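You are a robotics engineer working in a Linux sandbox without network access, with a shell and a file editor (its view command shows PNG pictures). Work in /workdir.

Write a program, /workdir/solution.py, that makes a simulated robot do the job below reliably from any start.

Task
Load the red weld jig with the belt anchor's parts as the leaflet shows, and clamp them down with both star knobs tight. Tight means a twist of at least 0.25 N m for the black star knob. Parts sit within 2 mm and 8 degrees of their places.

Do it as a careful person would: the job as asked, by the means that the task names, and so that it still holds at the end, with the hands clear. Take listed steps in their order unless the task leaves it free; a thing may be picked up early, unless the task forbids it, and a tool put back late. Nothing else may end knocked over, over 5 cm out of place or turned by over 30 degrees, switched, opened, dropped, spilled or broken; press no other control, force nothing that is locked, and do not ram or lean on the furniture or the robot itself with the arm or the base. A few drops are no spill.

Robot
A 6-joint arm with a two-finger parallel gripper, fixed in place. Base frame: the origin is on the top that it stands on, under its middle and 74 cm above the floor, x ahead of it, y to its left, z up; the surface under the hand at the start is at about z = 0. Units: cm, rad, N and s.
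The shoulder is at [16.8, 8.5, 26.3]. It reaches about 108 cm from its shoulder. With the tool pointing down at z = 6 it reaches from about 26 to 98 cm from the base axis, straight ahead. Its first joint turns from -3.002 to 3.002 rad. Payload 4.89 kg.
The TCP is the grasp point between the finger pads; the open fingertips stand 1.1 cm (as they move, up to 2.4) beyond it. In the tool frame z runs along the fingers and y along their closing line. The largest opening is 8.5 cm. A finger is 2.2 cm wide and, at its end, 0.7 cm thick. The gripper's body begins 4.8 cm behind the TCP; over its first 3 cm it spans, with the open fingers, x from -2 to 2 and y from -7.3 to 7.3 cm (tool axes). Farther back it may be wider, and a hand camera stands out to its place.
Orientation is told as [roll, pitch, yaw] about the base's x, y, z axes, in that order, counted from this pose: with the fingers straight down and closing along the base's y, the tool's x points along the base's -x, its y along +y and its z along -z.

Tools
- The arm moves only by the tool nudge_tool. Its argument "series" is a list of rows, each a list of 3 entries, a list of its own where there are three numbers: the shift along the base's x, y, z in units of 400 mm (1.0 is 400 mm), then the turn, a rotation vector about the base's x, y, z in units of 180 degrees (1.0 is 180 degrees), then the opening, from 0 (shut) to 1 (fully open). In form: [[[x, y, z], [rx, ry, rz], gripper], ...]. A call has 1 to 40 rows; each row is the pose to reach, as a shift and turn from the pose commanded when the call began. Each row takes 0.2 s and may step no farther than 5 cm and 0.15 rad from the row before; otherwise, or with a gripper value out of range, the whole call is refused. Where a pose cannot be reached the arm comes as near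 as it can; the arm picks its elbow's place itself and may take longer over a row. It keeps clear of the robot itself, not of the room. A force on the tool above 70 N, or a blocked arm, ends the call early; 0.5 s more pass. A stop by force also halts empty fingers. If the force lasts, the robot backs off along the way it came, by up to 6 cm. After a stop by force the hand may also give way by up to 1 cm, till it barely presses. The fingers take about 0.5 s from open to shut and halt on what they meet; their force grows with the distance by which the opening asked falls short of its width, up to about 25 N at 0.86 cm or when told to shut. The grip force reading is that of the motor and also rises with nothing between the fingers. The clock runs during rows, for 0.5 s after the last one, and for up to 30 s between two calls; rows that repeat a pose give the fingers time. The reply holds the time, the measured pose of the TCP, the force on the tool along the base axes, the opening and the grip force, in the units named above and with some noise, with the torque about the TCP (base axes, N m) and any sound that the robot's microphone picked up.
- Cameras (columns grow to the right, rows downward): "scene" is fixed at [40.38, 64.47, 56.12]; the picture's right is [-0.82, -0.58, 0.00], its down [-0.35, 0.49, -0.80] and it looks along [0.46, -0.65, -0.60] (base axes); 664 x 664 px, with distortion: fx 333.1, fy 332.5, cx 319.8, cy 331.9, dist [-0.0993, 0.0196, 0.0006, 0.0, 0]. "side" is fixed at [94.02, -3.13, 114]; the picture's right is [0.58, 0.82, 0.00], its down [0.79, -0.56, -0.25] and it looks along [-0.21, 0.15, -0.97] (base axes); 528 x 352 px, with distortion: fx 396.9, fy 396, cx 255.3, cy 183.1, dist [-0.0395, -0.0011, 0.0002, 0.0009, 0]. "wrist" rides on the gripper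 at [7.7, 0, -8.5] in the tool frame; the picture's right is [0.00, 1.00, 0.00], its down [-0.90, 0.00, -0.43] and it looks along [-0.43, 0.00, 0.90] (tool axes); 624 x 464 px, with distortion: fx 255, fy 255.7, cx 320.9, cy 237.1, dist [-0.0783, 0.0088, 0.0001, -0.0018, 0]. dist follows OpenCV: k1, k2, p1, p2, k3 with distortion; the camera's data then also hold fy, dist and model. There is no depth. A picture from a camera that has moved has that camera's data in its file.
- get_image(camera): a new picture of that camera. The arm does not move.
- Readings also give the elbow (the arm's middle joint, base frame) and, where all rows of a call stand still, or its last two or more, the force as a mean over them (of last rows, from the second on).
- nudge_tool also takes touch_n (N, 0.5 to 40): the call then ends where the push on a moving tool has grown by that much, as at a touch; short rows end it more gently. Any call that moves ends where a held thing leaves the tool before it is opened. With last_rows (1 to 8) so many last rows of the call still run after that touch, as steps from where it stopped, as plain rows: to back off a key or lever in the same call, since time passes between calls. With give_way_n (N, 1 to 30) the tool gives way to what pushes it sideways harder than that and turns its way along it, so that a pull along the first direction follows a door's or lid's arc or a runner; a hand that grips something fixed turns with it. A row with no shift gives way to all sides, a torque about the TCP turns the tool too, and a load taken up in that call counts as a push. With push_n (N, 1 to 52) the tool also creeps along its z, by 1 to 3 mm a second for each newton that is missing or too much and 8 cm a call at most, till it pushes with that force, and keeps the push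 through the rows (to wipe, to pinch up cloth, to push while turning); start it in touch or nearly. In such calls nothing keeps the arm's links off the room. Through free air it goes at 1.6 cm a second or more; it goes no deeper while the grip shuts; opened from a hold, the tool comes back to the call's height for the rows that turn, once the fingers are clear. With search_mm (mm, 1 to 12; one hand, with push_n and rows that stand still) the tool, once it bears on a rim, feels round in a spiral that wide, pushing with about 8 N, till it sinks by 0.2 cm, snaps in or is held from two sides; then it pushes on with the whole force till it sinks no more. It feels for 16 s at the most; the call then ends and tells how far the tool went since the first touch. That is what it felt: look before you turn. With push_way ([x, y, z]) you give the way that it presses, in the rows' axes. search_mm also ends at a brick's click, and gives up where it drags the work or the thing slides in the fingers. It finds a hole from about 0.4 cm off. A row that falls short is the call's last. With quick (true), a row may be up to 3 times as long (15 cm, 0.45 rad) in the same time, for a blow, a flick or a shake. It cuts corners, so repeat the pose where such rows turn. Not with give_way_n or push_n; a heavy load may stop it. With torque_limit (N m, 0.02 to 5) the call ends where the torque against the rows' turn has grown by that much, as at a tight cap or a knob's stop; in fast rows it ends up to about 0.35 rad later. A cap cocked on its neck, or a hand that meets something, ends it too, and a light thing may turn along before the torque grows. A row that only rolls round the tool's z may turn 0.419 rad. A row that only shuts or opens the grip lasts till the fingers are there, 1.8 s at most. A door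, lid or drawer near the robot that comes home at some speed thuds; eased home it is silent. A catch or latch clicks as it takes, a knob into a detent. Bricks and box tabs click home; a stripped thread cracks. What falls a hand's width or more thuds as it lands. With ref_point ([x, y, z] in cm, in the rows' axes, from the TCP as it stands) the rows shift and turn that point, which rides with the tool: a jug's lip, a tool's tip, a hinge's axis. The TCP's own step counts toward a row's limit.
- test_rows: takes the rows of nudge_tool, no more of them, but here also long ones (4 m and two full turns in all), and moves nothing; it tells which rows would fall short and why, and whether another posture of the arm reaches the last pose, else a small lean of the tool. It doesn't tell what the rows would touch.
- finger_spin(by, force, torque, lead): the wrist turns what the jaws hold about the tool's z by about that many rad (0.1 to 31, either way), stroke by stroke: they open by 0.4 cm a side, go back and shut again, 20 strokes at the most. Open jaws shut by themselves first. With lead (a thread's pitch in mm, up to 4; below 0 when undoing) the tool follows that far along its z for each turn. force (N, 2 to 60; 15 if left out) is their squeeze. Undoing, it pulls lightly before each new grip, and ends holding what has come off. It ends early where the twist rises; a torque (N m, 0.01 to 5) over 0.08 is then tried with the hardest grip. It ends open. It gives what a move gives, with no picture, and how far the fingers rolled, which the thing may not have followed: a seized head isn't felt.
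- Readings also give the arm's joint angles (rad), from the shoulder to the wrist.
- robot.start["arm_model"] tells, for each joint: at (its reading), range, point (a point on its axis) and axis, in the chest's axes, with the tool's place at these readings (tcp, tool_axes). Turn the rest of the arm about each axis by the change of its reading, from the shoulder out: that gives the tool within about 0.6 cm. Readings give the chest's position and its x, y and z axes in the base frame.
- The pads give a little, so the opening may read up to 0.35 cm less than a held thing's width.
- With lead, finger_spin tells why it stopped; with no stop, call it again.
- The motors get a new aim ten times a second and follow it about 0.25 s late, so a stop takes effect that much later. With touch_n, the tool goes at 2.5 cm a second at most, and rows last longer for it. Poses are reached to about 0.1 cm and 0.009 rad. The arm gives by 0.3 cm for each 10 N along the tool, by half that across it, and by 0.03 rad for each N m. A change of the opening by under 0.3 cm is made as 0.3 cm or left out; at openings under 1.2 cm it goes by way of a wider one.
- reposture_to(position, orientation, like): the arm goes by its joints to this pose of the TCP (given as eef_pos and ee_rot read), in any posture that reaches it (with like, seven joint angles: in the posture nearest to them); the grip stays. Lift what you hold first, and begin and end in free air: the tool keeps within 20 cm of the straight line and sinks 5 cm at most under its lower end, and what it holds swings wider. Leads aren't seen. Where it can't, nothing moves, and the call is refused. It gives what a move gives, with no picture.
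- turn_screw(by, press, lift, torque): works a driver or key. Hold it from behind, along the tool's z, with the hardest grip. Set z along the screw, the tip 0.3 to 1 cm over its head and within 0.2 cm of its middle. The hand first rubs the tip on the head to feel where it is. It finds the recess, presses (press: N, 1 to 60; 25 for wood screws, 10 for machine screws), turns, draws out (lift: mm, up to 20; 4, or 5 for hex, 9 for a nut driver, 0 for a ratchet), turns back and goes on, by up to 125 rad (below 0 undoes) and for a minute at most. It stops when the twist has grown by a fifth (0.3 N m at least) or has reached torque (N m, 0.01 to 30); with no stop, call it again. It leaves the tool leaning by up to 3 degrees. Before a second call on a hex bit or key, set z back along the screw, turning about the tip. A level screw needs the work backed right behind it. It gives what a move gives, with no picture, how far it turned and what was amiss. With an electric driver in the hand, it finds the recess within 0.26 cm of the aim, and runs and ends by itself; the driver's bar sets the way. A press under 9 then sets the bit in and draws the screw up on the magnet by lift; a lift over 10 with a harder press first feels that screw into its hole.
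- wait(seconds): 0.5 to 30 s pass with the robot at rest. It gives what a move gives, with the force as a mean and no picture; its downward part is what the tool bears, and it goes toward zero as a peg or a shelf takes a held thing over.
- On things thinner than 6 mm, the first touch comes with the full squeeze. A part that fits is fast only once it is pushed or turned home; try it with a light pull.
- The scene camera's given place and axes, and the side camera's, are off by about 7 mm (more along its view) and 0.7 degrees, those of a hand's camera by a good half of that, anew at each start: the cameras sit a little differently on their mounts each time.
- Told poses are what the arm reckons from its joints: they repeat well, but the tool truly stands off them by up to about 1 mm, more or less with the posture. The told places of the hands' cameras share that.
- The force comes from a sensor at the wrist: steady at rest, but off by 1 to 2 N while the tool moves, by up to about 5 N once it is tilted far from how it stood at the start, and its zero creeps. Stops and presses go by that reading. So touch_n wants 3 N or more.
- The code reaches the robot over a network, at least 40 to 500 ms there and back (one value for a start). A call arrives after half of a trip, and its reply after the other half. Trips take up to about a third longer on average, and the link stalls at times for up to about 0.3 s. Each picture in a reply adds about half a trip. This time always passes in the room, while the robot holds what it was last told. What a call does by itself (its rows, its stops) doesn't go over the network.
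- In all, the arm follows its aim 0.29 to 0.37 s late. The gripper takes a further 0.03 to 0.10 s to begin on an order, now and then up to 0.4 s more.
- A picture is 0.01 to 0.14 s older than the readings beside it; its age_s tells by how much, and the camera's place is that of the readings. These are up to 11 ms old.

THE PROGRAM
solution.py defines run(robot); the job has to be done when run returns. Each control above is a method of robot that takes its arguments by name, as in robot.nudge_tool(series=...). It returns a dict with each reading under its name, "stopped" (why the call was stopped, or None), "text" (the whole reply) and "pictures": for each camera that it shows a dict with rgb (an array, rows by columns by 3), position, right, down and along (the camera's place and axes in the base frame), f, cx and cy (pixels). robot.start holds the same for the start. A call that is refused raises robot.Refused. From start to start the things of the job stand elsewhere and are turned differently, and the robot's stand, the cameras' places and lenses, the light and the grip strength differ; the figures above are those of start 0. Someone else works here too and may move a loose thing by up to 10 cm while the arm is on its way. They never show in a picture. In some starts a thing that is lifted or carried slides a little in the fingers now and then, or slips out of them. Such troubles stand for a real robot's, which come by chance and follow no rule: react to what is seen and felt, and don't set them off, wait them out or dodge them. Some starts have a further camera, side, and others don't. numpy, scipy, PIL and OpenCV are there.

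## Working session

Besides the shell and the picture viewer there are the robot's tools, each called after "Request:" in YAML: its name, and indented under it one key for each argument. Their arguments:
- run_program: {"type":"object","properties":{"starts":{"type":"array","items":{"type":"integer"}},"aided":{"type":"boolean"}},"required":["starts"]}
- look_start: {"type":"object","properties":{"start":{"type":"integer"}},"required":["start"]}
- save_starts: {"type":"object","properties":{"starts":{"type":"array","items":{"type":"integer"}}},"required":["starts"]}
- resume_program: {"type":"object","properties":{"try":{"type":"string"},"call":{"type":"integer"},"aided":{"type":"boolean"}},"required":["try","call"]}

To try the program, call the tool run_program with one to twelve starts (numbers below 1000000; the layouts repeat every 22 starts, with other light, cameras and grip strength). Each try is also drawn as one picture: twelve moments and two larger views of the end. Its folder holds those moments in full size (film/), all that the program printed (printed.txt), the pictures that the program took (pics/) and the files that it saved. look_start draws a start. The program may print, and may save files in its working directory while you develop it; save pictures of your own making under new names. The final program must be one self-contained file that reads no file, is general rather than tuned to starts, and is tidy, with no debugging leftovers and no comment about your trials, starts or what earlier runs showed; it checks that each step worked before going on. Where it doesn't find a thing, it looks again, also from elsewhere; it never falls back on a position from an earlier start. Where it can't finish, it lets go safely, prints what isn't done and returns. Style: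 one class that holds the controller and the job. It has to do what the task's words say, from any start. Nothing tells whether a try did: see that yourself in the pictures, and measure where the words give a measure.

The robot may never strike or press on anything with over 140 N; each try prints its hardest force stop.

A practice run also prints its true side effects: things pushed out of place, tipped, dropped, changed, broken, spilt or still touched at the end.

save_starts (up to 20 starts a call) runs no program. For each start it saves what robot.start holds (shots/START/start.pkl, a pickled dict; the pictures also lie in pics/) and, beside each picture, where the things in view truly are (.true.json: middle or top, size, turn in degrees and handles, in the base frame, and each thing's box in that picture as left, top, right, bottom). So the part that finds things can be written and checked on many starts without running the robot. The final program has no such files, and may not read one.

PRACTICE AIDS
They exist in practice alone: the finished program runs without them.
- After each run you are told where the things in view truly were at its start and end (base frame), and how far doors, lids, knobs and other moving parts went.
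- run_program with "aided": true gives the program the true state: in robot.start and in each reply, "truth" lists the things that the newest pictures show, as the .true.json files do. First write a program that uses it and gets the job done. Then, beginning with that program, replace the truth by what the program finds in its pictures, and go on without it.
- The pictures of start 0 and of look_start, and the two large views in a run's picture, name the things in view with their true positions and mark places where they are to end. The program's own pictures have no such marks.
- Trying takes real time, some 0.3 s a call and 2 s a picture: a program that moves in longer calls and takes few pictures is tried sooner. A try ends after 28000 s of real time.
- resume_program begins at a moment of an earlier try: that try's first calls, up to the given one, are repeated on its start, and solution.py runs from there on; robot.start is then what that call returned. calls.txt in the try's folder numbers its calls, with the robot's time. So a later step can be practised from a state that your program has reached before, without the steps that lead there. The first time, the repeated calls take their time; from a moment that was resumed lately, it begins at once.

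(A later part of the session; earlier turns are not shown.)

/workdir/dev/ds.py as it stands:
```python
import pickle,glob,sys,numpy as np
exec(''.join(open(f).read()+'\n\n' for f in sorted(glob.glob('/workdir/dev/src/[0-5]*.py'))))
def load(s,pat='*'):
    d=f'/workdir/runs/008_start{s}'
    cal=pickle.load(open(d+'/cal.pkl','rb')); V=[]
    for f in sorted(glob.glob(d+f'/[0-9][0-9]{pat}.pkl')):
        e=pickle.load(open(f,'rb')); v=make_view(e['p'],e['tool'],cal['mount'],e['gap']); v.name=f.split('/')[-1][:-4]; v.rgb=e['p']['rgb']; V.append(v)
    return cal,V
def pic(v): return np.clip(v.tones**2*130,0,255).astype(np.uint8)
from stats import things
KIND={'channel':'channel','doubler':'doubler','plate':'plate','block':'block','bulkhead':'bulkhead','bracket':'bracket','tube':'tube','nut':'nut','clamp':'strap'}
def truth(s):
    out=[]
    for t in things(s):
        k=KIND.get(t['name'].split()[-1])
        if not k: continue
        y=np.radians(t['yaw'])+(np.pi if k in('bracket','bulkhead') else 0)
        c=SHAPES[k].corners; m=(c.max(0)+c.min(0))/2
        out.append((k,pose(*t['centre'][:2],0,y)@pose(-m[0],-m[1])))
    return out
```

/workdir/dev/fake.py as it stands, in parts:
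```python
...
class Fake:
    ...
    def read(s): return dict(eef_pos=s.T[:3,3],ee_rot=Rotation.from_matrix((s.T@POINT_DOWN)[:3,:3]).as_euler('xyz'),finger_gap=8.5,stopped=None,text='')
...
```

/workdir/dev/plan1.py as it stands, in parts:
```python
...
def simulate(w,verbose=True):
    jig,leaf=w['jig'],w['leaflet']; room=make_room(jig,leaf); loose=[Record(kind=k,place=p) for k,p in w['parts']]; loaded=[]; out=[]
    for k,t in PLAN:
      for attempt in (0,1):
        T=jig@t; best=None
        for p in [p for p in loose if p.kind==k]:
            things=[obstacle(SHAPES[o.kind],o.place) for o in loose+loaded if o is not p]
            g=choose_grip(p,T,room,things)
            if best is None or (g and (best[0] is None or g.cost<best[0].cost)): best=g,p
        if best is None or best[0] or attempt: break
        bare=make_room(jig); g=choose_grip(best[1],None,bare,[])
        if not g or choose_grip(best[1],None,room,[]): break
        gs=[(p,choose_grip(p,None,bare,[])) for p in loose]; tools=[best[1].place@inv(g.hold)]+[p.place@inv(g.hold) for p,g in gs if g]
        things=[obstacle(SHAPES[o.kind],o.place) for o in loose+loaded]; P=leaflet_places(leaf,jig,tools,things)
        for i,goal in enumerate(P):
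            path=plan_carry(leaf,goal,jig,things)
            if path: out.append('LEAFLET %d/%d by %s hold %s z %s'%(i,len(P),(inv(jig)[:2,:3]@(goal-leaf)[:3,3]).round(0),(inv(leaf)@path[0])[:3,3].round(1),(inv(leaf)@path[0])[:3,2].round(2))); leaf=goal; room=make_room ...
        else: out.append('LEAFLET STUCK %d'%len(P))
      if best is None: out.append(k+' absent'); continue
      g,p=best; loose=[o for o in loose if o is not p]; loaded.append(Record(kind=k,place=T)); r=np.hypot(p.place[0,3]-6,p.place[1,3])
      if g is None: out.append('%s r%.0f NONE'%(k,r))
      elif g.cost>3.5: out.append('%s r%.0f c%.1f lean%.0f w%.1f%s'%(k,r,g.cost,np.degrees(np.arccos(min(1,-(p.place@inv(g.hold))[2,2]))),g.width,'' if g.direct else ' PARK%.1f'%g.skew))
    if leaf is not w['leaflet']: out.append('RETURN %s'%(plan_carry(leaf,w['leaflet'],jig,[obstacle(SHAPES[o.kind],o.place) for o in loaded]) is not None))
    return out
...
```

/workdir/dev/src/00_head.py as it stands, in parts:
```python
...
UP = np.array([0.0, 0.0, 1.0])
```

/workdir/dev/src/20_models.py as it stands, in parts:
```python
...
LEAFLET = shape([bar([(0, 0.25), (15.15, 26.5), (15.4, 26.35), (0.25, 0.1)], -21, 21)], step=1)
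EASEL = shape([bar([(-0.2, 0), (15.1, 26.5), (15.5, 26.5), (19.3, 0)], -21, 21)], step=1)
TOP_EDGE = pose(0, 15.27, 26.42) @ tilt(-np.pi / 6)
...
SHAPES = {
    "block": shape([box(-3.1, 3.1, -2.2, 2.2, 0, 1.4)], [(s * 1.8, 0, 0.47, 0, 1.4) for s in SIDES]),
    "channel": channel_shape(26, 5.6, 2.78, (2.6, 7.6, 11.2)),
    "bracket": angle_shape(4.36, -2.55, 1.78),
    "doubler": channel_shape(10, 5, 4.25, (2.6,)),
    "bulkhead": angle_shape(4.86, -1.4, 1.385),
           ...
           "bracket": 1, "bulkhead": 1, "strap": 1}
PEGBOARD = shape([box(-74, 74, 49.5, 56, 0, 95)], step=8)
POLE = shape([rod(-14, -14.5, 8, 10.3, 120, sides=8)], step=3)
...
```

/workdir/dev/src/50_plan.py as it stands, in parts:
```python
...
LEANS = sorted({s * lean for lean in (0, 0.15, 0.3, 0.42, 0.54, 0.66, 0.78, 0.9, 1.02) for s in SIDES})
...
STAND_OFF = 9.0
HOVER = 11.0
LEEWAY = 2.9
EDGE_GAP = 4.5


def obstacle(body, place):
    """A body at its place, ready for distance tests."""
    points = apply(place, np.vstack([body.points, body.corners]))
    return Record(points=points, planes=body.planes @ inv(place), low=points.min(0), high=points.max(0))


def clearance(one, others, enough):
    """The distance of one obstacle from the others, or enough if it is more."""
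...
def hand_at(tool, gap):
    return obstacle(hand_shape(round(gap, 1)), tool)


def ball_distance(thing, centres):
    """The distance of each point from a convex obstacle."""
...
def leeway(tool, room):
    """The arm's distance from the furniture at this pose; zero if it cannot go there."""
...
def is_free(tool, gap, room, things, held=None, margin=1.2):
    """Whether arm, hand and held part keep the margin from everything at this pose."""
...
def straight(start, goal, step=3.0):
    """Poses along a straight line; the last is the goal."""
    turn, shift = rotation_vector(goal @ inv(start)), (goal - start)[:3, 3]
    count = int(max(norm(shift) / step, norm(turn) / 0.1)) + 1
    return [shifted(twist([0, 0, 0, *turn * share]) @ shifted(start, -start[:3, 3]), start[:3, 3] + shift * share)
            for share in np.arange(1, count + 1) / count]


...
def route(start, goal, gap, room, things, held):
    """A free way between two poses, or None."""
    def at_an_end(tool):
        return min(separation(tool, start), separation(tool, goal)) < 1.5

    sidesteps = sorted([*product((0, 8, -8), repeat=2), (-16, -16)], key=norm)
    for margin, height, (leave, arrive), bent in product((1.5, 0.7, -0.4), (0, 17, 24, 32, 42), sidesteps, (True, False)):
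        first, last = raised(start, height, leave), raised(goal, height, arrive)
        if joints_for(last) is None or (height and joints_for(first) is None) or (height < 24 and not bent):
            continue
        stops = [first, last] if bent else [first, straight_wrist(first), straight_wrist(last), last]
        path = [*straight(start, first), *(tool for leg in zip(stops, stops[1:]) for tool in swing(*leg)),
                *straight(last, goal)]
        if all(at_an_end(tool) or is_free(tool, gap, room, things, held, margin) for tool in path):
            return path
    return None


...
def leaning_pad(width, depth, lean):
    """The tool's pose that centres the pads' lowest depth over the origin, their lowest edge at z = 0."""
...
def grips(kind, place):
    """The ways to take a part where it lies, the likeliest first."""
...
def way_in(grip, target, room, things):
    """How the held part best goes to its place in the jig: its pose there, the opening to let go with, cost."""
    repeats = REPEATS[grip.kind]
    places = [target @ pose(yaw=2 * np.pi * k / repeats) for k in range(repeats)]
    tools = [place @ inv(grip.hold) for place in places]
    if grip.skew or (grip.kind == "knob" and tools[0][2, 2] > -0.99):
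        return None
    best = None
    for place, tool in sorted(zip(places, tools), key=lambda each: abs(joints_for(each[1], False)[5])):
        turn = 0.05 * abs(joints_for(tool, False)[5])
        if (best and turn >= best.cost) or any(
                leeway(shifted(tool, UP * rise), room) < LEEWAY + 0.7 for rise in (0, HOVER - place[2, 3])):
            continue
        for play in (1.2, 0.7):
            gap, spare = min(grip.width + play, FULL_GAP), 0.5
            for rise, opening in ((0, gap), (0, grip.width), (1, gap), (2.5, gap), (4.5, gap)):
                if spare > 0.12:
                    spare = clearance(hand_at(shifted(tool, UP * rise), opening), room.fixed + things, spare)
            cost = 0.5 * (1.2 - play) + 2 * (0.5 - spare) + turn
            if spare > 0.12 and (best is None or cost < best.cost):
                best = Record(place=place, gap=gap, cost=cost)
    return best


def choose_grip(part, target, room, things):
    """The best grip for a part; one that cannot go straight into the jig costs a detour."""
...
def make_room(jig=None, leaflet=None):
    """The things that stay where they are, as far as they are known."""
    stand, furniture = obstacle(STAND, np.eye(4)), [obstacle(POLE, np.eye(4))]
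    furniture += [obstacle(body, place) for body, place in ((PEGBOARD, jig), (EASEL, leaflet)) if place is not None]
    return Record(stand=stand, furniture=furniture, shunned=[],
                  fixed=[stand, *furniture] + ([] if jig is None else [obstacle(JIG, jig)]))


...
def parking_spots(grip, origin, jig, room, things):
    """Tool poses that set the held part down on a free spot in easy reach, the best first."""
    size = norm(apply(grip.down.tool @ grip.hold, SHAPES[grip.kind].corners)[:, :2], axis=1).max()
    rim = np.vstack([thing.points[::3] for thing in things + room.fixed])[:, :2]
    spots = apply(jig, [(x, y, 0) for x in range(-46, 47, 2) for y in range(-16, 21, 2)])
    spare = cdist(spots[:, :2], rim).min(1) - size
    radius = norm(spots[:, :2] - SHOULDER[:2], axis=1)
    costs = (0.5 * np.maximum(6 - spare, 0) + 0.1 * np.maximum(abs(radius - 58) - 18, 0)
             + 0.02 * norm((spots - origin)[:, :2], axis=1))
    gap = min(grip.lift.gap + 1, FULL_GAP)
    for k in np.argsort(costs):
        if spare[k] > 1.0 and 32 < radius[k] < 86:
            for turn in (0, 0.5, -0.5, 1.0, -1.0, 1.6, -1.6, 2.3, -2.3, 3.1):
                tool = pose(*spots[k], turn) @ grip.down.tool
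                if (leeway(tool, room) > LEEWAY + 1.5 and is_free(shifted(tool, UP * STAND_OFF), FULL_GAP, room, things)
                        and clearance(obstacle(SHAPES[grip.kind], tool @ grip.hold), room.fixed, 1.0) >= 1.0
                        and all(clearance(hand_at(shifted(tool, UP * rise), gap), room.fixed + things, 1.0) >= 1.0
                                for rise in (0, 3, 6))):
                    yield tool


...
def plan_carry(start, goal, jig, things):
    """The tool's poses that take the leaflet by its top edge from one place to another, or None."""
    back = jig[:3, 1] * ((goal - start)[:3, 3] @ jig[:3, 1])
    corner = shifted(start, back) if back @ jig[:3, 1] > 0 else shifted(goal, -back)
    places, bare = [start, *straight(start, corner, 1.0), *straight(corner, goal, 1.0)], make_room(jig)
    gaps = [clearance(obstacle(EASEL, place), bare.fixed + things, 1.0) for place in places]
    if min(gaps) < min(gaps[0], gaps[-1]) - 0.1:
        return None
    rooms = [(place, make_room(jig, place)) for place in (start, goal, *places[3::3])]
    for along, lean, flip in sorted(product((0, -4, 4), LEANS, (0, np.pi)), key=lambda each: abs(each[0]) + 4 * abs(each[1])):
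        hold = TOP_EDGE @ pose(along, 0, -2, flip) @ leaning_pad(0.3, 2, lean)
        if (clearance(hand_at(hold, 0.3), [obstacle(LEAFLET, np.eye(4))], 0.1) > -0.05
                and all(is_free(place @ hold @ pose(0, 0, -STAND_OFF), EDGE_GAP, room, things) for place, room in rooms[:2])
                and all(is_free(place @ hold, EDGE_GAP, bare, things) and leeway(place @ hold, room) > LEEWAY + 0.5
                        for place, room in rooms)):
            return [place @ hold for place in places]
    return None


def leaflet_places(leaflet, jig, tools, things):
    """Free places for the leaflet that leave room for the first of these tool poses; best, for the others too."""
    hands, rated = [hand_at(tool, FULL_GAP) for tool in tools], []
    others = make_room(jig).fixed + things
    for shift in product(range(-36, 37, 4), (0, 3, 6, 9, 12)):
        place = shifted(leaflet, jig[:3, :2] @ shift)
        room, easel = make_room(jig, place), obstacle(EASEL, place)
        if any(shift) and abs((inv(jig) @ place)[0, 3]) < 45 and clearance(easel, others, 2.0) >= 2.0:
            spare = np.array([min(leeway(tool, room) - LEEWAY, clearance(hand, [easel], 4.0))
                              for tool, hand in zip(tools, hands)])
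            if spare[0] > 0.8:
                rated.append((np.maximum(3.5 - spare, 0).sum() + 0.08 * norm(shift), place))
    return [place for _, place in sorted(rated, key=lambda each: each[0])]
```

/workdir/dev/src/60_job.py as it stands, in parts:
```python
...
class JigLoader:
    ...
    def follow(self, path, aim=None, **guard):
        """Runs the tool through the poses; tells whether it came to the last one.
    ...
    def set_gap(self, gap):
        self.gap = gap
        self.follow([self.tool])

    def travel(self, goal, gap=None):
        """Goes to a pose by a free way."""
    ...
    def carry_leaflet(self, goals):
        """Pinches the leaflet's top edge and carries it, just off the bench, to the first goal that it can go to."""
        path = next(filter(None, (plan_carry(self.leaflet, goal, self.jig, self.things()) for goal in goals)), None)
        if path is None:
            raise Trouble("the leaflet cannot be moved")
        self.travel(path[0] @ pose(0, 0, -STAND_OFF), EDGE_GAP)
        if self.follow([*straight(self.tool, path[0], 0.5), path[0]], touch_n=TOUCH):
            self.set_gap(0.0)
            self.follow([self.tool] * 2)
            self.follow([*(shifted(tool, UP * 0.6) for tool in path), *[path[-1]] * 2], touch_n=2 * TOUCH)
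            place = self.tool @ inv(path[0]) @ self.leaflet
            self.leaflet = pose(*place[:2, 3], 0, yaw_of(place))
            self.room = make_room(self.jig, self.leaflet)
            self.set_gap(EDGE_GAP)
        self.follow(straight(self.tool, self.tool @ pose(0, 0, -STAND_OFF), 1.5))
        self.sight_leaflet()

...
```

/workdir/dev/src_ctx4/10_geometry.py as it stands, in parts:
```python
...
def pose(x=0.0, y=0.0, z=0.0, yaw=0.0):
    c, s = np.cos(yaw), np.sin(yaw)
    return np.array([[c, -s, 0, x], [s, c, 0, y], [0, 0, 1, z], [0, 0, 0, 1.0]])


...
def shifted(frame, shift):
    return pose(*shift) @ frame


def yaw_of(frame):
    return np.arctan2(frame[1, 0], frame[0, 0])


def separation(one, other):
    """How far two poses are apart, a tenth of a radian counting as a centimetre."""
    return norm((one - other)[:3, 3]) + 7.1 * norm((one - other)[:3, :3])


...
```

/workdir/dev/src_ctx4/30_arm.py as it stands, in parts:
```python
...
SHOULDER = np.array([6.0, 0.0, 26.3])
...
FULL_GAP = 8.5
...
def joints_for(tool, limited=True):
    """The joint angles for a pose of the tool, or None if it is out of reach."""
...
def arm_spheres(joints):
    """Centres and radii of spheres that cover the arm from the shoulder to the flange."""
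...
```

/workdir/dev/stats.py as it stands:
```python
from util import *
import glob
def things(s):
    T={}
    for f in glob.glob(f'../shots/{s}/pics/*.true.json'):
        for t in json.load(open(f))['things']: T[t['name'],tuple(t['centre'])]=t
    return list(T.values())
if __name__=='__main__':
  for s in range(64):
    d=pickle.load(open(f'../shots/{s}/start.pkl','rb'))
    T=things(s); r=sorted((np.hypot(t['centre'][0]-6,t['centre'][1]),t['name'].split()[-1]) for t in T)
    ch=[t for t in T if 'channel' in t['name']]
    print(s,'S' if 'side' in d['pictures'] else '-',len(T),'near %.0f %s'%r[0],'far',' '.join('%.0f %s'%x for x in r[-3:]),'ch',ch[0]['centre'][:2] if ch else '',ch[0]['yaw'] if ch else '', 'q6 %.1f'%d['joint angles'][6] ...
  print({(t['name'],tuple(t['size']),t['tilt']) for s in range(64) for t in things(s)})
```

View /workdir/runs/020_start19/film.png

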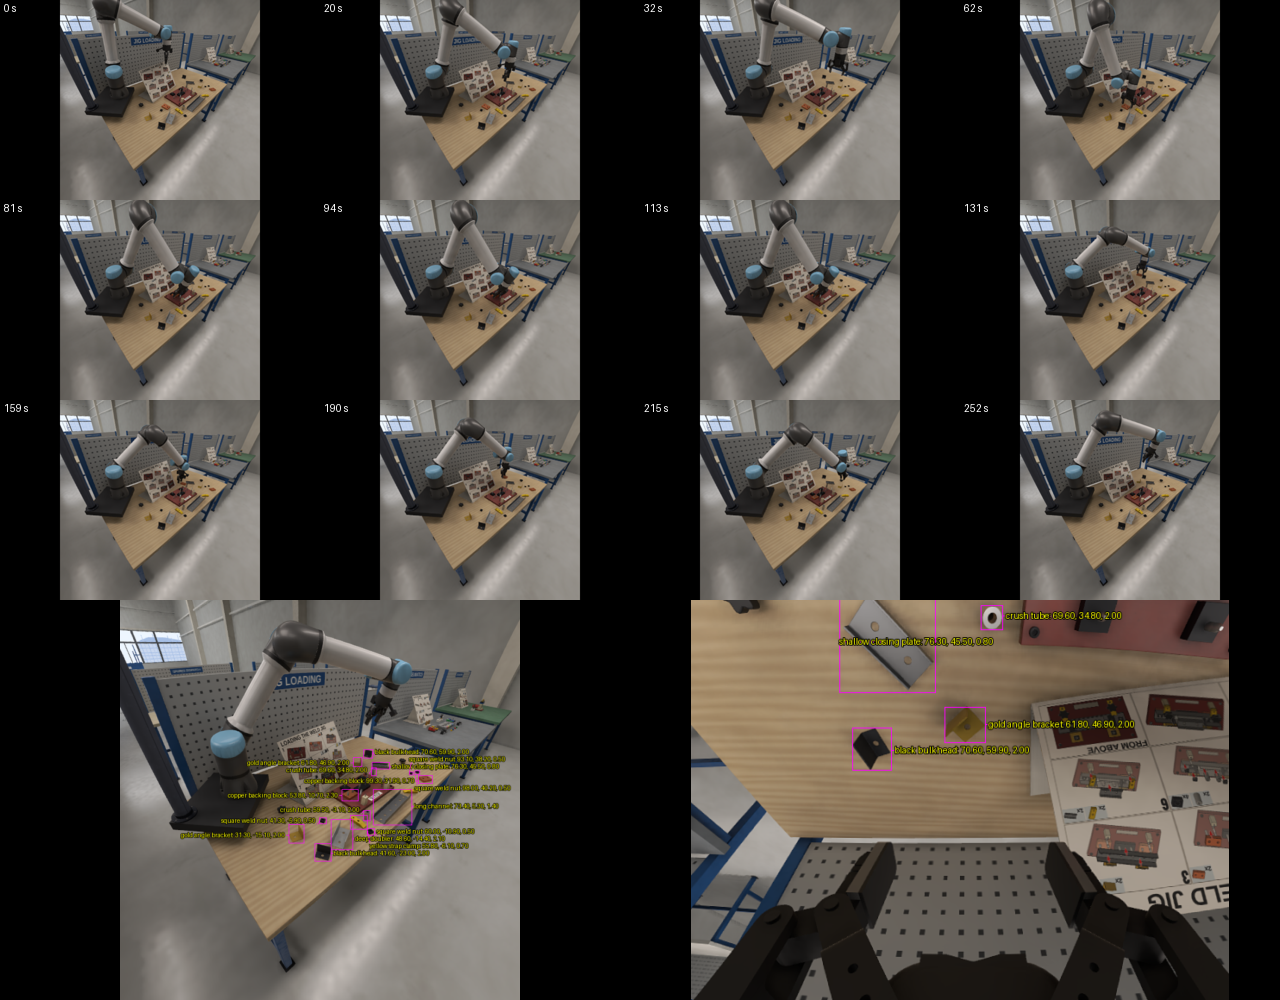

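```bash
cd /workdir/dev; sed -i 's/PEGBOARD = shape(\[box(-74, 74, 49.5, 56, 0, 95)\], step=8)/PEGBOARD = shape([box(-74, 74, 50.7, 56, 0, 95)], step=8)/' src/20_models.py; cat > t13.py <<'E'
from ds import *
np.set_printoptions(precision=1,suppress=True,linewidth=200)
for s in (19,20,0,10):
    w=pickle.load(open(f'worlds/{s}.pkl','rb')); jig,leaf=w['jig'],w['leaflet']; print(s,(inv(jig)@leaf)[:2,3])
    for dx,dy in ((0,0),(16,0),(0,6),(16,6)):
      place=shifted(leaf,jig[:3,:2]@(dx,dy)); room=make_room(jig,place); R=[]
      for along,lean,flip in product((-12,-8,-4,0,4,8,12),(0,.3,-.3,.54,-.54,.78,-.78,1.02,-1.02,1.2,-1.2),(0,np.pi)):
            hold=TOP_EDGE@pose(along,0,-2,flip)@leaning_pad(0.3,2,lean); t=place@hold
            l=leeway(t,room)
            if l>2 and clearance(hand_at(hold,0.3),[obstacle(LEAFLET,np.eye(4))],0.1)>-0.05:
                R.append((round(l,1),along,lean,int(flip>0),round(clearance(hand_at(t,4.5),[room.furniture[1],room.stand],9),1)))
      print('  ',dx,dy,sorted(R,key=lambda r:-min(r[0],r[4]))[:9])
E
python3 t13.py
```

```text
19 [-8.5 12.8]
   0 0 [(np.float64(3.6), -12, 0.78, 0, 9), (np.float64(3.6), -8, 0.78, 0, 9), (np.float64(3.6), -4, 0.78, 0, 9), (np.float64(3.6), 12, 0.54, 1, 9), (np.float64(3.6), 12, -0.54, 0, 9), (np.float64(3.5), -4, 0.3, 0, 9), (np.float64(3.5), 0, 0, 0, 9), (np.float64(3.5), 0, 0, 1, 9), (np.float64(3.5), 4, 0, 0, 9)]
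   16 0 [(np.float64(5.2), 0, 0.78, 1, 9), (np.float64(5.0), -4, 0.78, 1, 9), (np.float64(4.5), -8, 0.78, 1, 9), (np.float64(4.1), 0, 0.54, 1, 9), (np.float64(4.1), 0, -0.54, 0, 9), (np.float64(4.1), 4, 0.54, 1, 9), (np.float64(4.1), 4, -0.54, 0, 9), (np.float64(4.1), 8, 0.54, 1, 9), (np.float64(4.1), 8, -0.54, 0, 9)]
   0 6 [(np.float64(3.3), 8, 0.78, 1, np.float64(5.8)), (np.float64(3.1), 12, 0.78, 1, np.float64(5.1)), (np.float64(3.0), -12, 1.02, 0, np.float64(8.3)), (np.float64(2.9), 4, 0.54, 1, np.float64(5.8)), (np.float64(2.9), 4, -0.54, 0, np.float64(6.6)), (np.float64(2.7), -8, 1.02, 0, np.float64(7.6)), (np.float64(2.2), -4, 1.02, 0, np.float64(6.9)), (np.float64(2.2), 8, 0.54, 1, np.float64(5.0)), (np.float64(2.2), 8, -0.54, 0, np.float64(5.9))]
   16 6 [(np.float64(3.7), -8, 0.78, 1, np.float64(8.6)), (np.float64(3.7), -4, 0.78, 1, np.float64(7.9)), (np.float64(3.5), -12, 0.54, 1, np.float64(8.6)), (np.float64(3.5), -12, -0.54, 0, 9), (np.float64(3.5), -8, 0.54, 1, np.float64(7.9)), (np.float64(3.5), -8, -0.54, 0, np.float64(8.7)), (np.float64(3.5), 0, 0.78, 1, np.float64(7.2)), (np.float64(3.4), -12, 0.3, 1, np.float64(8.4)), (np.float64(3.4), -12, -0.3, 0, np.float64(8.4))]
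20 [-8.2 18. ]
   0 0 [(np.float64(3.3), -12, 1.02, 0, np.float64(8.0)), (np.float64(3.3), -8, 1.02, 0, np.float64(7.8)), (np.float64(3.3), -4, 1.02, 0, np.float64(7.7)), (np.float64(3.3), 4, 0.78, 1, np.float64(7.2)), (np.float64(3.2), 0, 1.02, 0, np.float64(7.6)), (np.float64(3.1), -12, 0.78, 0, np.float64(7.6)), (np.float64(3.1), 4, 1.02, 0, np.float64(7.4)), (np.float64(3.1), 8, 0.78, 1, np.float64(7.0)), (np.float64(3.0), 8, 1.02, 0, np.float64(7.3))]
   16 0 [(np.float64(4.1), -12, 1.02, 1, np.float64(8.4)), (np.float64(4.1), -12, -1.02, 0, 9), (np.float64(3.3), -12, 0.78, 1, np.float64(7.7)), (np.float64(3.3), -12, -0.78, 0, np.float64(8.3)), (np.float64(3.3), -12, 1.02, 0, np.float64(8.0)), (np.float64(3.3), -8, 1.02, 0, np.float64(7.8)), (np.float64(3.3), -4, 1.02, 1, np.float64(8.2)), (np.float64(3.2), -8, 0.78, 1, np.float64(7.6)), (np.float64(3.2), -8, 1.02, 1, np.float64(8.3))]
   0 6 []
   16 6 []
0 [-4.6 16.3]
   0 0 [(np.float64(3.4), -4, 0.78, 1, np.float64(8.9)), (np.float64(3.3), -12, 0.78, 0, np.float64(8.9)), (np.float64(3.3), -12, 1.02, 0, 9), (np.float64(3.3), -8, 0.54, 1, np.float64(8.5)), (np.float64(3.3), -8, -0.54, 0, np.float64(8.5)), (np.float64(3.3), -8, 1.02, 0, 9), (np.float64(3.3), -4, 0.54, 1, np.float64(8.5)), (np.float64(3.3), -4, -0.54, 0, np.float64(8.5)), (np.float64(3.3), -4, 1.02, 0, 9)]
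   16 0 [(np.float64(4.2), -12, 1.02, 1, 9), (np.float64(4.2), -12, -1.02, 0, 9), (np.float64(3.3), -12, 0.78, 1, np.float64(8.9)), (np.float64(3.3), -12, -0.78, 0, 9), (np.float64(3.3), -12, 1.02, 0, 9), (np.float64(3.3), -8, 0.78, 1, np.float64(8.9)), (np.float64(3.3), -8, 1.02, 0, 9), (np.float64(3.3), -4, 1.02, 1, 9), (np.float64(3.2), -12, 0.78, 0, np.float64(8.9))]
   0 6 []
   16 6 []
10 [-0.9 20.5]
   0 0 [(np.float64(3.3), -4, 0.78, 1, np.float64(5.4)), (np.float64(3.0), 0, 0.78, 1, np.float64(5.0)), (np.float64(2.7), 4, 0.78, 1, np.float64(4.6)), (np.float64(2.4), -12, 1.02, 0, np.float64(5.9)), (np.float64(2.3), 8, 0.78, 1, np.float64(4.2)), (np.float64(2.2), -8, 1.02, 0, np.float64(5.5))]
   16 0 [(np.float64(3.9), -12, 1.02, 1, np.float64(7.1)), (np.float64(3.9), -12, -1.02, 0, np.float64(8.2)), (np.float64(3.3), -4, 1.02, 1, np.float64(6.4)), (np.float64(3.2), -8, 1.02, 1, np.float64(6.7)), (np.float64(3.0), -12, 0.78, 1, np.float64(6.2)), (np.float64(3.0), -12, -0.78, 0, np.float64(7.2)), (np.float64(2.8), -8, 0.78, 1, np.float64(5.8)), (np.float64(2.6), -4, 0.78, 1, np.float64(5.4)), (np.float64(2.4), 0, 0.78, 1, np.float64(5.0))]
   0 6 []
   16 6 []
```

```bash
cd /workdir/dev; cat t9.py; time python3 t9.py 0 10 19 20 2>&1 | tail -30
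```

```text
from ds import *
def best(w,p,room):
    out=[]
    for lean in np.arange(0,1.15,0.1):
        for d in np.arange(24)*np.pi/12:
            T=pose(*p[:2,3],2.0,d)@tilt(0,lean)@POINT_DOWN
            j=joints_for(T,False)
            for k in (0,np.pi):
                t=T@pose(yaw=k); l=leeway(t,room)
                if l: out.append((l,lean,np.degrees(np.arctan2(T[1,2],T[0,2])),t)); break
    return sorted(out,key=lambda o:-o[0])
for s in map(int,sys.argv[1:]):
    w=pickle.load(open(f'worlds/{s}.pkl','rb')); room=make_room(w['jig'],w['leaflet'])
    print(s,'leaflet',w['leaflet'][:2,3].round(1),round(57.3*yaw_of(w['leaflet'])))
    for k,p in w['parts']:
        o=best(w,p,room)
        if not o or o[0][0]<7:
            if not o: print('  ',k,p[:2,3].round(1),'none'); continue
            l,lean,d,t=o[0]; j=joints_for(t); c,r=arm_spheres(j); dd=ball_distance(room.furniture[-1],c)-r; i=dd.argmin()
            print('  ',k,p[:2,3].round(1),'best %.1f lean %.1f dir %.0f sphere %d at'%(l,lean,d,i),apply(inv(w['leaflet']),c[i]).round(1))
   bracket [85.4 36.9] best 5.1 lean 0.6 dir -15 sphere 5 at [-16.8  22.4  34.2]
   tube [59.4 -3.2] best 5.3 lean 0.7 dir -90 sphere 3 at [-23.2  21.7  34.7]
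   knob [92.  52.1] best -0.5 lean 0.7 dir 30 sphere 7 at [-9.2 17.8 30.6]
   knob [23.6 -2. ] best 3.4 lean 0.6 dir -165 sphere 1 at [-25.3  22.1  29.9]
   bulkhead [70.5 59.8] best 5.8 lean 0.6 dir 90 sphere 33 at [25.1 -0.1 18.4]
   tube [69.4 34.8] best 6.4 lean 0.3 dir -60 sphere 5 at [-18.9  24.5  38.2]
   nut [41.2 -6. ] best 5.6 lean 1.0 dir -120 sphere 1 at [-26.1  26.   29.3]
   doubler [ 48.5 -14.5] best 3.3 lean 0.9 dir -120 sphere 2 at [-24.4  21.   32. ]
   plate [76.2 45.5] best 6.4 lean 0.5 dir 45 sphere 3 at [-23.1  26.4  32.3]
   bulkhead [ 41.4 -23.5] best 4.5 lean 1.0 dir 30 sphere 0 at [-29.9  10.5  26.3]
   bracket [ 30.7 -15.5] best 4.6 lean 0.7 dir 60 sphere 0 at [-30.   10.4  26.3]
   nut [97.9 40.2] best -1.4 lean 0.7 dir 15 sphere 6 at [-12.6  17.   30. ]
   channel [73.3  5.3] best 4.9 lean 0.7 dir -75 sphere 3 at [-22.6  22.8  33.3]
   nut [93.  38.2] best 1.9 lean 0.6 dir 15 sphere 5 at [-16.1  19.6  32.2]
   nut [ 60.  -10.9] best 3.8 lean 0.8 dir -105 sphere 2 at [-24.3  22.1  31.6]
20 leaflet [42.  24.4] 47
   strap [89.2 30. ] best 1.7 lean 0.9 dir 75 sphere 2 at [-27.2  13.5  29. ]
   strap [45.9 20.3] best 6.7 lean 0.6 dir -150 sphere 1 at [-32.9  20.1  29.3]
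   tube [77.8 34. ] best 3.9 lean 0.4 dir -15 sphere 4 at [-24.6  16.1  34.9]
   nut [53.  -2.9] best 4.5 lean 0.6 dir -105 sphere 1 at [-30.2  16.7  29.4]
   knob [78.5 27.8] best 3.7 lean 0.4 dir -30 sphere 3 at [-27.1  16.7  32.9]
   doubler [38.8  5.2] best 6.2 lean 1.0 dir -120 sphere 2 at [-30.4  18.3  32.3]
   plate [68.4 49.7] best 5.0 lean 0.2 dir 45 sphere 4 at [-25.7  18.6  35. ]
   bracket [76.2 56.6] best 2.8 lean 0.5 dir 30 sphere 4 at [-24.8  18.9  32.6]
   knob [ 59.4 -10.7] best 4.4 lean 1.0 dir 45 sphere 0 at [-28.6   8.2  26.3]
   channel [75.1  9.8] best 3.9 lean 0.5 dir -60 sphere 3 at [-26.5  14.2  33.6]
   block [65.3 37.9] best 5.8 lean 0.3 dir -75 sphere 2 at [-32.   20.7  31.1]
   nut [103.6  33.5] best -1.0 lean 0.8 dir 45 sphere 3 at [-24.5  12.3  26.4]
   nut [96.5 49.6] best -3.4 lean 0.8 dir 60 sphere 4 at [-21.9  13.   25.9]
   bulkhead [94.2 39. ] best -0.1 lean 0.7 dir 45 sphere 3 at [-25.1  14.2  29.4]
real	0m9.135s
user	0m9.301s
sys	0m0.048s
```

```bash
cd /workdir/dev; time python3 plan1.py 0 10 11 12 2>&1 | tail -30
```

```text
0 28s LEAFLET STUCK 26; bracket r101 NONE; knob r95 c3.6 lean38 w3.7 PARK0.0
10 38s LEAFLET STUCK 0; block r97 NONE
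11 13s bracket r105 c6.2 lean52 w0.2 PARK-1.0
12 12s plate r100 c6.3 lean38 w0.2 PARK-1.0
real	1m31.606s
user	2m34.898s
sys	0m0.111s
```

```bash
cd /workdir/dev; cat > t15.py <<'E'
from ds import *
np.set_printoptions(precision=1,suppress=True,linewidth=200)
from collections import Counter
for s,kind in ((0,'bracket'),(10,'block')):
    w=pickle.load(open(f'worlds/{s}.pkl','rb')); jig,leaf=w['jig'],w['leaflet']; room=make_room(jig,leaf)
    p=max([p for k,p in w['parts'] if k==kind],key=lambda p:norm(p[:2,3]-SHOULDER[:2]))
    things=[obstacle(SHAPES[k],q) for k,q in w['parts'] if q is not p]
    print(s,kind,(inv(jig)@p)[:2,3],57.3*yaw_of(inv(jig)@p)); R=[]
    for g in grips(kind,p):
        t=p@inv(g.hold); j=joints_for(t)
        if j is None: continue
        c,r=arm_spheres(j); d=[(ball_distance(th,c)-r) for th in room.furniture]
        R.append((round(float(min(x.min() for x in d)),1),[round(float(x.min()),1) for x in d],[int(x.argmin()) for x in d],round(g.cost,1),g.width,round(g.skew,1),(inv(jig)@t)[:3,2].round(2).tolist(),round(float(leeway(shifted(t,-t[:3,2]*9),room)),1),round(float(leeway(shifted(t,UP*9),room)),1),round(float(hand_at(t,g.width).low[2]),2)))
    R.sort(key=lambda r:-r[0]); print(len(R))
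    for r in [r for r in R if r[-1]>0.1][:8]: print('  ',r)
E
python3 t15.py
```

```text
0 bracket [43.3  9.9] -14.208757537599734
548
   (2.7, [18.0, 6.4, 2.7], [0, 0, 7], np.float64(4.5), 0.25, np.float64(0.2), [0.61, -0.03, -0.79], 6.4, 5.6, 3.04)
   (2.7, [18.0, 6.4, 2.7], [0, 0, 7], np.float64(4.5), 0.25, np.float64(0.2), [0.61, -0.03, -0.79], 6.4, 5.6, 3.04)
   (2.5, [17.7, 6.2, 2.5], [0, 0, 7], np.float64(2.2), 0.25, np.float64(0.0), [0.59, -0.15, -0.79], 6.3, 5.7, 3.04)
   (2.5, [18.1, 6.5, 2.5], [0, 0, 6], np.float64(4.7), 0.25, np.float64(0.2), [0.7, -0.03, -0.71], 6.3, 5.7, 3.04)
   (2.5, [18.1, 6.5, 2.5], [0, 0, 6], np.float64(4.7), 0.25, np.float64(0.2), [0.7, -0.03, -0.71], 6.3, 5.7, 3.04)
   (2.5, [18.4, 6.6, 2.5], [0, 0, 6], np.float64(4.8), 0.25, np.float64(0.4), [0.61, 0.09, -0.79], 6.2, 5.3, 3.04)
   (2.5, [18.4, 6.6, 2.5], [0, 0, 6], np.float64(4.8), 0.25, np.float64(0.4), [0.61, 0.09, -0.79], 6.2, 5.3, 3.04)
   (2.4, [18.5, 6.7, 2.4], [0, 0, 6], np.float64(5.0), 0.25, np.float64(0.4), [0.7, 0.11, -0.71], 6.0, 5.4, 3.04)
10 block [46.  21.1] 38.053558817998905
573
   (2.7, [16.7, 5.9, 2.7], [0, 0, 6], np.float64(5.0), 4.4, np.float64(-0.6), [0.51, 0.03, -0.86], 4.9, 5.1, 0.25)
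   (2.7, [16.7, 5.9, 2.7], [0, 0, 6], np.float64(5.0), 4.4, np.float64(-0.6), [0.51, 0.03, -0.86], 4.9, 5.1, 0.25)
   (2.6, [16.8, 5.9, 2.6], [0, 0, 6], np.float64(5.2), 4.4, np.float64(-0.6), [0.61, 0.04, -0.79], 4.9, 5.1, 0.25)
   (2.6, [16.8, 5.9, 2.6], [0, 0, 6], np.float64(5.2), 4.4, np.float64(-0.6), [0.61, 0.04, -0.79], 4.9, 5.1, 0.25)
   (2.5, [17.0, 6.0, 2.5], [0, 0, 6], np.float64(4.7), 4.4, np.float64(-0.4), [0.5, 0.13, -0.86], 5.2, 4.8, 0.25)
   (2.5, [17.0, 6.0, 2.5], [0, 0, 6], np.float64(4.7), 4.4, np.float64(-0.4), [0.5, 0.13, -0.86], 5.2, 4.8, 0.25)
   (2.5, [17.2, 6.1, 2.5], [0, 0, 6], np.float64(4.9), 4.4, np.float64(-0.4), [0.59, 0.16, -0.79], 5.0, 5.1, 0.25)
   (2.5, [17.2, 6.1, 2.5], [0, 0, 6], np.float64(4.9), 4.4, np.float64(-0.4), [0.59, 0.16, -0.79], 5.0, 5.1, 0.25)
```

```bash
cd /workdir/dev; python3 - <<'E'
import re
p='src/50_plan.py'; s=open(p).read()
s=s.replace("LEEWAY = 2.9\nEDGE_GAP = 4.5\n","LEEWAY = 2.4\nEDGE_RISE = 5.0\n")
s=s.replace("product((1.5, 0.7, -0.4), (0, 17","product((2.0, 1.2, 0.1), (0, 17")
s=s.replace("leeway(shifted(tool, UP * rise), room) < LEEWAY + 0.7 for","leeway(shifted(tool, UP * rise), room) < LEEWAY + 1.0 for")
s=s.replace("leeway(tool, room) > LEEWAY + 1.5 and is_free","leeway(tool, room) > LEEWAY + 2.0 and is_free")
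a=s.index("    rooms = [(place, make_room(jig, place))"); b=s.index("def leaflet_places")
s=s[:a]+'''    rooms = [(place, make_room(jig, place)) for place in (start, goal, *places[4::4])]
    board, options = [obstacle(LEAFLET, np.eye(4))], []
    for along, lean, flip in product(range(-12, 13, 4), LEANS, (0, np.pi)):
        hold = TOP_EDGE @ pose(along, 0, -2, flip) @ leaning_pad(0.3, 2, lean)
        if (all(is_free(shifted(place @ hold, UP * EDGE_RISE), FULL_GAP, room, things, margin=0.1) for place, room in rooms[:2])
                and clearance(hand_at(hold, 0.3), board, 0.1) > -0.05
                and all(is_free(place @ hold, FULL_GAP, bare, things, margin=0.1) for place, _ in rooms)):
            spare = min(leeway(place @ hold, room) for place, room in rooms)
            if spare > LEEWAY:
                options.append((0.1 * abs(along) + abs(lean) + 3 * max(3.5 - spare, 0), hold))
    return [place @ min(options, key=lambda option: option[0])[1] for place in places] if options else None


'''+s[b:]
s=s.replace("if spare[0] > 0.8:\n                rated.append((np.maximum(3.5 - spare, 0).sum()","if spare[0] > 1.0:\n                rated.append((np.maximum(3.5 - spare, 0).sum()")
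open(p,'w').write(s)
p='src/60_job.py'; s=open(p).read()
s=s.replace("self.travel(path[0] @ pose(0, 0, -STAND_OFF), EDGE_GAP)","self.travel(shifted(path[0], UP * EDGE_RISE), FULL_GAP)")
s=s.replace("            self.set_gap(EDGE_GAP)\n        self.follow(straight(self.tool, self.tool @ pose(0, 0, -STAND_OFF), 1.5))","            self.set_gap(FULL_GAP)\n        self.follow(straight(self.tool, shifted(self.tool, UP * EDGE_RISE), 1.0))")
open(p,'w').write(s)
E
grep -n "EDGE_" src/*.py; (time python3 plan1.py 0 10 19 > /tmp/a.txt 2>&1) 2>/dev/null & (time python3 plan1.py 20 > /tmp/b.txt 2>&1); wait; cat /tmp/a.txt /tmp/b.txt
```

```text
src/50_plan.py:10:EDGE_RISE = 5.0
src/50_plan.py:321:        if (all(is_free(shifted(place @ hold, UP * EDGE_RISE), FULL_GAP, room, things, margin=0.1) for place, room in rooms[:2])
src/60_job.py:221:        self.travel(shifted(path[0], UP * EDGE_RISE), FULL_GAP)
src/60_job.py:230:        self.follow(straight(self.tool, shifted(self.tool, UP * EDGE_RISE), 1.0))
0 45s bracket r101 c7.0 lean38 w0.2; knob r95 c3.6 lean38 w3.7 PARK0.0
10 42s block r97 c8.5 lean31 w4.4 PARK-0.6
19 51s LEAFLET 6/11 by [20.  6.] hold [ 7.2 15.5 26.8] z [ 0.7  -0.36 -0.62]; knob r101 c4.0 lean45 w3.7 PARK0.0; RETURN True
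20 140s bulkhead r41 c4.6 lean31 w0.2 PARK0.8; LEAFLET STUCK 15; bulkhead r96 NONE; LEAFLET STUCK 13; nut r103 NONE; LEAFLET STUCK 10; nut r103 NONE; strap r88 c6.5 lean24 w2.2; knob r54 c4.3 lean58 w3.7 PARK0.0
real	2m21.168s
user	2m10.257s
sys	0m0.083s
```

```bash
cd /workdir/dev; cat > t16.py <<'E'
from ds import *
np.set_printoptions(precision=1,suppress=True,linewidth=200)
w=pickle.load(open(f'worlds/20.pkl','rb')); jig,leaf=w['jig'],w['leaflet']; bare=make_room(jig)
print([(k,(inv(jig)@p)[:2,3].round(0).tolist()) for k,p in w['parts']])
done={'block':2,'channel':1,'bracket':2,'doubler':1}
loose=[Record(kind=k,place=p) for k,p in w['parts'] if k not in done]
things=[obstacle(SHAPES[o.kind],o.place) for o in loose]
far=[p for p in loose if norm(p.place[:2,3]-SHOULDER[:2])>85]
tools=[p.place@inv(choose_grip(p,None,bare,[]).hold) for p in far]; print([(p.kind,(inv(jig)@p.place)[:2,3]) for p in far])
for dy in (-9,-6,-3,0,3,6):
  for dx in range(0,45,8):
    place=shifted(leaf,jig[:3,:2]@(dx,dy)); room=make_room(jig,place)
    print(dx,dy,np.array([leeway(t,room) for t in tools]),'%.1f'%clearance(obstacle(EASEL,place),bare.fixed+things,3.0),plan_carry(leaf,place,jig,things) is not None if dy in(0,3) else '')
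E
time python3 t16.py
```

```text
[('strap', [29.0, -12.0]), ('strap', [-8.0, 12.0]), ('block', [-38.0, -15.0]), ('tube', [24.0, -1.0]), ('nut', [-20.0, -9.0]), ('knob', [20.0, -5.0]), ('bulkhead', [-29.0, -9.0]), ('nut', [-35.0, 2.0]), ('doubler', [-24.0, 7.0]), ('plate', [28.0, 17.0]), ('bracket', [-46.0, -5.0]), ('bracket', [39.0, 16.0]), ('knob', [-21.0, -19.0]), ('tube', [-40.0, 11.0]), ('channel', [5.0, -16.0]), ('block', [18.0, 11.0]), ('nut', [42.0, -19.0]), ('nut', [48.0, -3.0]), ('bulkhead', [39.0, -9.0])]
[('strap', array([ 29.1, -11.5])), ('nut', array([ 41.8, -19.3])), ('nut', array([48.2, -2.9])), ('bulkhead', array([39. , -8.7]))]
0 -9 [ 2.  -4.8 -3.4 -0.3] -1.4 
8 -9 [ 3.  -4.5 -3.4  0.2] -1.4 
16 -9 [ 5.9 -3.  -3.5  2.5] -1.4 
24 -9 [ 5.9 -1.2 -3.5  4.3] -1.4 
32 -9 [7.7 4.1 2.6 4.3] -1.4 
40 -9 [7.8 7.4 2.6 7.7] -1.4 
0 -6 [ 0.6 -5.3 -3.4 -1.3] -1.0 
8 -6 [ 2.9 -3.7 -3.4  0.1] -1.2 
16 -6 [ 6.1 -0.5 -3.1  3.7] -1.4 
24 -6 [ 6.1  1.4 -2.4  6.3] -1.4 
32 -6 [7.8 5.6 3.  6.6] -1.4 
40 -6 [7.8 7.4 5.2 7.7] -1.4 
0 -3 [-0.2 -4.4 -3.9 -2.1] 0.9 
8 -3 [ 3.7 -2.  -3.4  1.3] 0.7 
16 -3 [ 6.2  1.6 -1.   5.5] -1.4 
24 -3 [7.8 4.  0.  6.6] -1.4 
32 -3 [7.8 5.3 4.2 7.7] -1.4 
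40 -3 [7.8 7.4 6.5 7.7] -1.4 
0 0 [ 0.5 -3.4 -3.8 -1.1] 3.0 True
8 0 [ 4.8  0.2 -1.6  3.2] 3.0 True
16 0 [6.3 3.9 1.2 4.9] -1.3 True
24 0 [7.8 6.3 2.7 7.4] -1.4 True
32 0 [7.8 6.2 6.  7.7] -1.4 True
40 0 [7.8 7.4 6.5 7.7] -1.4 True
0 3 [ 1.6 -0.9 -2.4  0.7] 3.0 True
8 3 [6.5 2.7 0.5 5.1] 3.0 False
16 3 [6.7 5.3 3.5 5.7] -0.6 False
24 3 [7.8 6.7 5.2 7.7] -0.8 False
32 3 [7.8 7.4 5.  7.7] -1.0 False
40 3 [7.8 7.4 6.5 7.7] -1.1 False
0 6 [3.6 1.4 0.  2.8] 3.0 
8 6 [7.  4.9 3.  5.8] 3.0 
16 6 [7.8 5.4 5.3 7.7] 1.5 
24 6 [7.8 7.4 6.5 7.7] 1.3 
32 6 [7.8 7.4 6.5 7.7] 1.1 
40 6 [7.8 7.4 6.5 7.7] 0.8 
real	0m3.514s
user	0m3.777s
sys	0m0.051s
```

```bash
cd /workdir/dev; cat >> t16.py <<'E'
E
python3 - <<'E'
s=open('/workdir/dev/t16.py').read()
s=s[:s.index('for dy in')]+'''
for yaw in (-0.2,-0.4,-0.6,0.2):
 for dy in (-3,0,3,6):
  for dx in range(0,45,4):
    place=shifted(leaf,jig[:3,:2]@(dx,dy))@pose(yaw=yaw); room=make_room(jig,place)
    l=np.array([leeway(t,room) for t in tools]); c=clearance(obstacle(EASEL,place),bare.fixed+things,3.0)
    if l.min()>2.5 and c>0.5: print(yaw,dx,dy,l,'%.1f'%c,plan_carry(leaf,place,jig,things) is not None)
'''
open('/workdir/dev/t17.py','w').write(s)
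E
time python3 t17.py
```

```text
[('strap', [29.0, -12.0]), ('strap', [-8.0, 12.0]), ('block', [-38.0, -15.0]), ('tube', [24.0, -1.0]), ('nut', [-20.0, -9.0]), ('knob', [20.0, -5.0]), ('bulkhead', [-29.0, -9.0]), ('nut', [-35.0, 2.0]), ('doubler', [-24.0, 7.0]), ('plate', [28.0, 17.0]), ('bracket', [-46.0, -5.0]), ('bracket', [39.0, 16.0]), ('knob', [-21.0, -19.0]), ('tube', [-40.0, 11.0]), ('channel', [5.0, -16.0]), ('block', [18.0, 11.0]), ('nut', [42.0, -19.0]), ('nut', [48.0, -3.0]), ('bulkhead', [39.0, -9.0])]
[('strap', array([ 29.1, -11.5])), ('nut', array([ 41.8, -19.3])), ('nut', array([48.2, -2.9])), ('bulkhead', array([39. , -8.7]))]
-0.2 8 0 [6.1 4.6 2.5 5.4] 3.0 True
-0.2 4 3 [5.  4.9 3.6 4.8] 3.0 True
-0.2 8 3 [7.4 5.2 5.  6.3] 3.0 True
-0.2 12 3 [7.8 5.8 5.6 7.7] 1.0 True
-0.2 0 6 [4.9 5.5 4.4 6. ] 3.0 False
-0.2 4 6 [7.4 4.9 5.2 6.6] 3.0 False
-0.2 8 6 [7.8 6.6 5.8 7.7] 3.0 False
-0.2 12 6 [7.8 7.4 6.4 7.7] 1.9 False
-0.2 36 6 [7.8 7.4 6.5 7.7] 0.9 False
-0.2 40 6 [7.8 7.4 6.5 7.7] 1.4 False
-0.2 44 6 [7.8 7.4 6.5 7.7] 1.9 False
-0.4 0 0 [6.4 5.2 2.9 5.8] 1.1 True
-0.4 4 0 [7.8 5.9 4.2 7. ] 1.3 True
-0.4 8 0 [7.8 7.1 4.8 7.7] 2.6 True
-0.4 0 3 [7.7 6.  5.4 7.1] 3.0 True
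-0.4 4 3 [7.8 7.4 6.5 7.7] 3.0 True
-0.4 8 3 [7.8 7.4 6.5 7.7] 3.0 True
-0.4 12 3 [7.8 7.4 6.5 7.7] 0.6 True
-0.4 44 3 [7.8 7.4 6.5 7.7] 0.8 False
-0.4 0 6 [7.8 7.4 6.5 7.7] 1.2 False
-0.4 4 6 [7.8 7.4 6.5 7.7] 1.2 False
-0.4 8 6 [7.8 7.4 6.5 7.7] 1.2 False
-0.4 12 6 [7.8 7.4 6.5 7.7] 1.2 False
-0.4 36 6 [7.8 7.4 6.5 7.7] 0.7 False
-0.4 40 6 [7.8 7.4 6.5 7.7] 1.2 False
-0.4 44 6 [7.8 7.4 6.5 7.7] 1.2 False
-0.6 0 3 [7.8 7.4 5.2 7.7] 0.6 True
-0.6 4 3 [7.8 7.4 6.5 7.7] 0.6 True
-0.6 8 3 [7.8 7.4 4.1 7.7] 1.6 True
-0.6 44 3 [7.8 7.4 6.5 7.7] 1.5 False
0.2 20 6 [6.8 5.1 3.  5.9] 3.0 False
0.2 24 6 [7.8 6.2 4.1 7.2] 3.0 False
0.2 28 6 [7.8 6.1 4.1 7.7] 2.2 False
0.2 32 6 [7.8 6.  5.6 7.7] 1.6 False
0.2 36 6 [7.8 7.4 5.9 7.7] 1.0 False
real	0m5.248s
user	0m5.535s
sys	0m0.064s
```

```bash
cd /workdir/dev; python3 - <<'E'
p='src/50_plan.py'; s=open(p).read()
a=s.index("    back = jig[:3, 1] * ((goal"); b=s.index("    gaps = [clearance(obstacle(EASEL, place), bare.fixed")
s=s[:a]+"    places, bare = [start, *straight(start, goal, 0.7)], make_room(jig)\n"+s[b:]
s=s.replace("*places[4::4])]","*places[5::5])]")
s=s.replace('''    for shift in product(range(-36, 37, 4), (0, 3, 6, 9, 12)):
        place = shifted(leaflet, jig[:3, :2] @ shift)
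''','''    for *shift, yaw in product(range(-32, 33, 4), (0, 3, 6, 9), (0, 0.2, -0.2, 0.4, -0.4)):
        place = shifted(leaflet, jig[:3, :2] @ shift) @ pose(yaw=yaw)
''')
s=s.replace("if any(shift) and abs((inv(jig)","if abs((inv(jig)")
s=s.replace(".sum() + 0.08 * norm(shift), place))",".sum() + 0.08 * separation(place, leaflet), place))")
open(p,'w').write(s)
s=open('plan1.py').read()
s=s.replace("out.append('LEAFLET %d/%d by %s hold %s z %s'%(i,len(P),","out.append('LEAFLET %d/%d yaw %.1f by %s hold %s z %s'%(i,len(P),yaw_of(inv(leaf)@goal),")
open('plan1.py','w').write(s)
E
export OMP_NUM_THREADS=1 OPENBLAS_NUM_THREADS=1; (python3 plan1.py 19 > /tmp/a.txt 2>&1) & (time python3 plan1.py 20 > /tmp/b.txt 2>&1); wait; cat /tmp/a.txt /tmp/b.txt; grep -n "def find_leaflet" -A32 src/45_detect.py
```

```text
19 20s LEAFLET 0/31 yaw -0.4 by [4. 9.] hold [ 0.9 15.4 26.7] z [-0.78 -0.31 -0.54]; RETURN True
20 29s bulkhead r41 c4.6 lean31 w0.2 PARK0.8; LEAFLET 4/35 yaw -0.2 by [4. 6.] hold [ 8.9 15.4 26.6] z [-0.85 -0.26 -0.45]; RETURN True
4:def find_leaflet(view, near, tint):
5-    """The leaflet's place near a given one, from its pale margin against the wood, or None."""
6-    slope = [(0.5 * t, 0.87 * t) for t in np.linspace(1, 28, 10)]
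7-    along = np.linspace(-20, 20, 15)
8-    on = [(x, 0.3, 0.5) for x in along] + [(s * 20.4, *at) for s in SIDES for at in slope]
9-    off = [(x, -1, 0) for x in along] + [(s * 22.4, *at) for s in SIDES for at in [(-1, 0), (0, 0), *slope]]
10-    guesses = [near @ pose(x, y, 0, yaw) for x in range(-16, 17) for y in np.arange(-9.8, 10, 0.7)
11-               for yaw in np.arange(-0.35, 0.36, 0.035)]
12-    points = np.array([apply(guess, on + off) for guess in guesses], np.float32)
13-    level, red, blue = cv2.split(view.colours - np.float32([np.median(view.colours[view.free, 0]), *tint]))
14-    paper = np.where((blue - red > 0.15) & (red < 0) & (level > -0.4), 1, -1) * view.free
15-    votes = sample(paper, pixels(view, points))
16-    merit = votes[:, :len(on)].sum(1) - votes[:, len(on):].sum(1)
17-    place, support = fit_resting([view], LEAFLET, guesses[merit.argmax()], (8, 6, 4, 3, 2, 2), spread=(2, 2, 0.1))
18-    return place if support > 0.25 else None
19-
20-
21-def ramp(values, low, high):
22-    return np.clip((values - low) / (high - low), 0, 1)
23-
24-
25-def silhouette(view, body, place):
26-    return outline(view, body.solids, inv(view.camera) @ place) > 0
27-
28-
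29-def grown(mask, width):
30-    return cv2.dilate(mask.astype(np.uint8), np.ones((2 * width + 1,) * 2, np.uint8)) > 0
31-
32-
33-def read_bench(view, tint, jig, fixtures):
34-    """Notes where the view shows the bench top, and how much each pixel there looks like a part."""
35-    view.fixtures = fixtures
36-    covered = outline(view, [BENCH], inv(view.camera) @ jig) == 0
real	0m29.237s
user	0m28.931s
sys	0m0.068s
```

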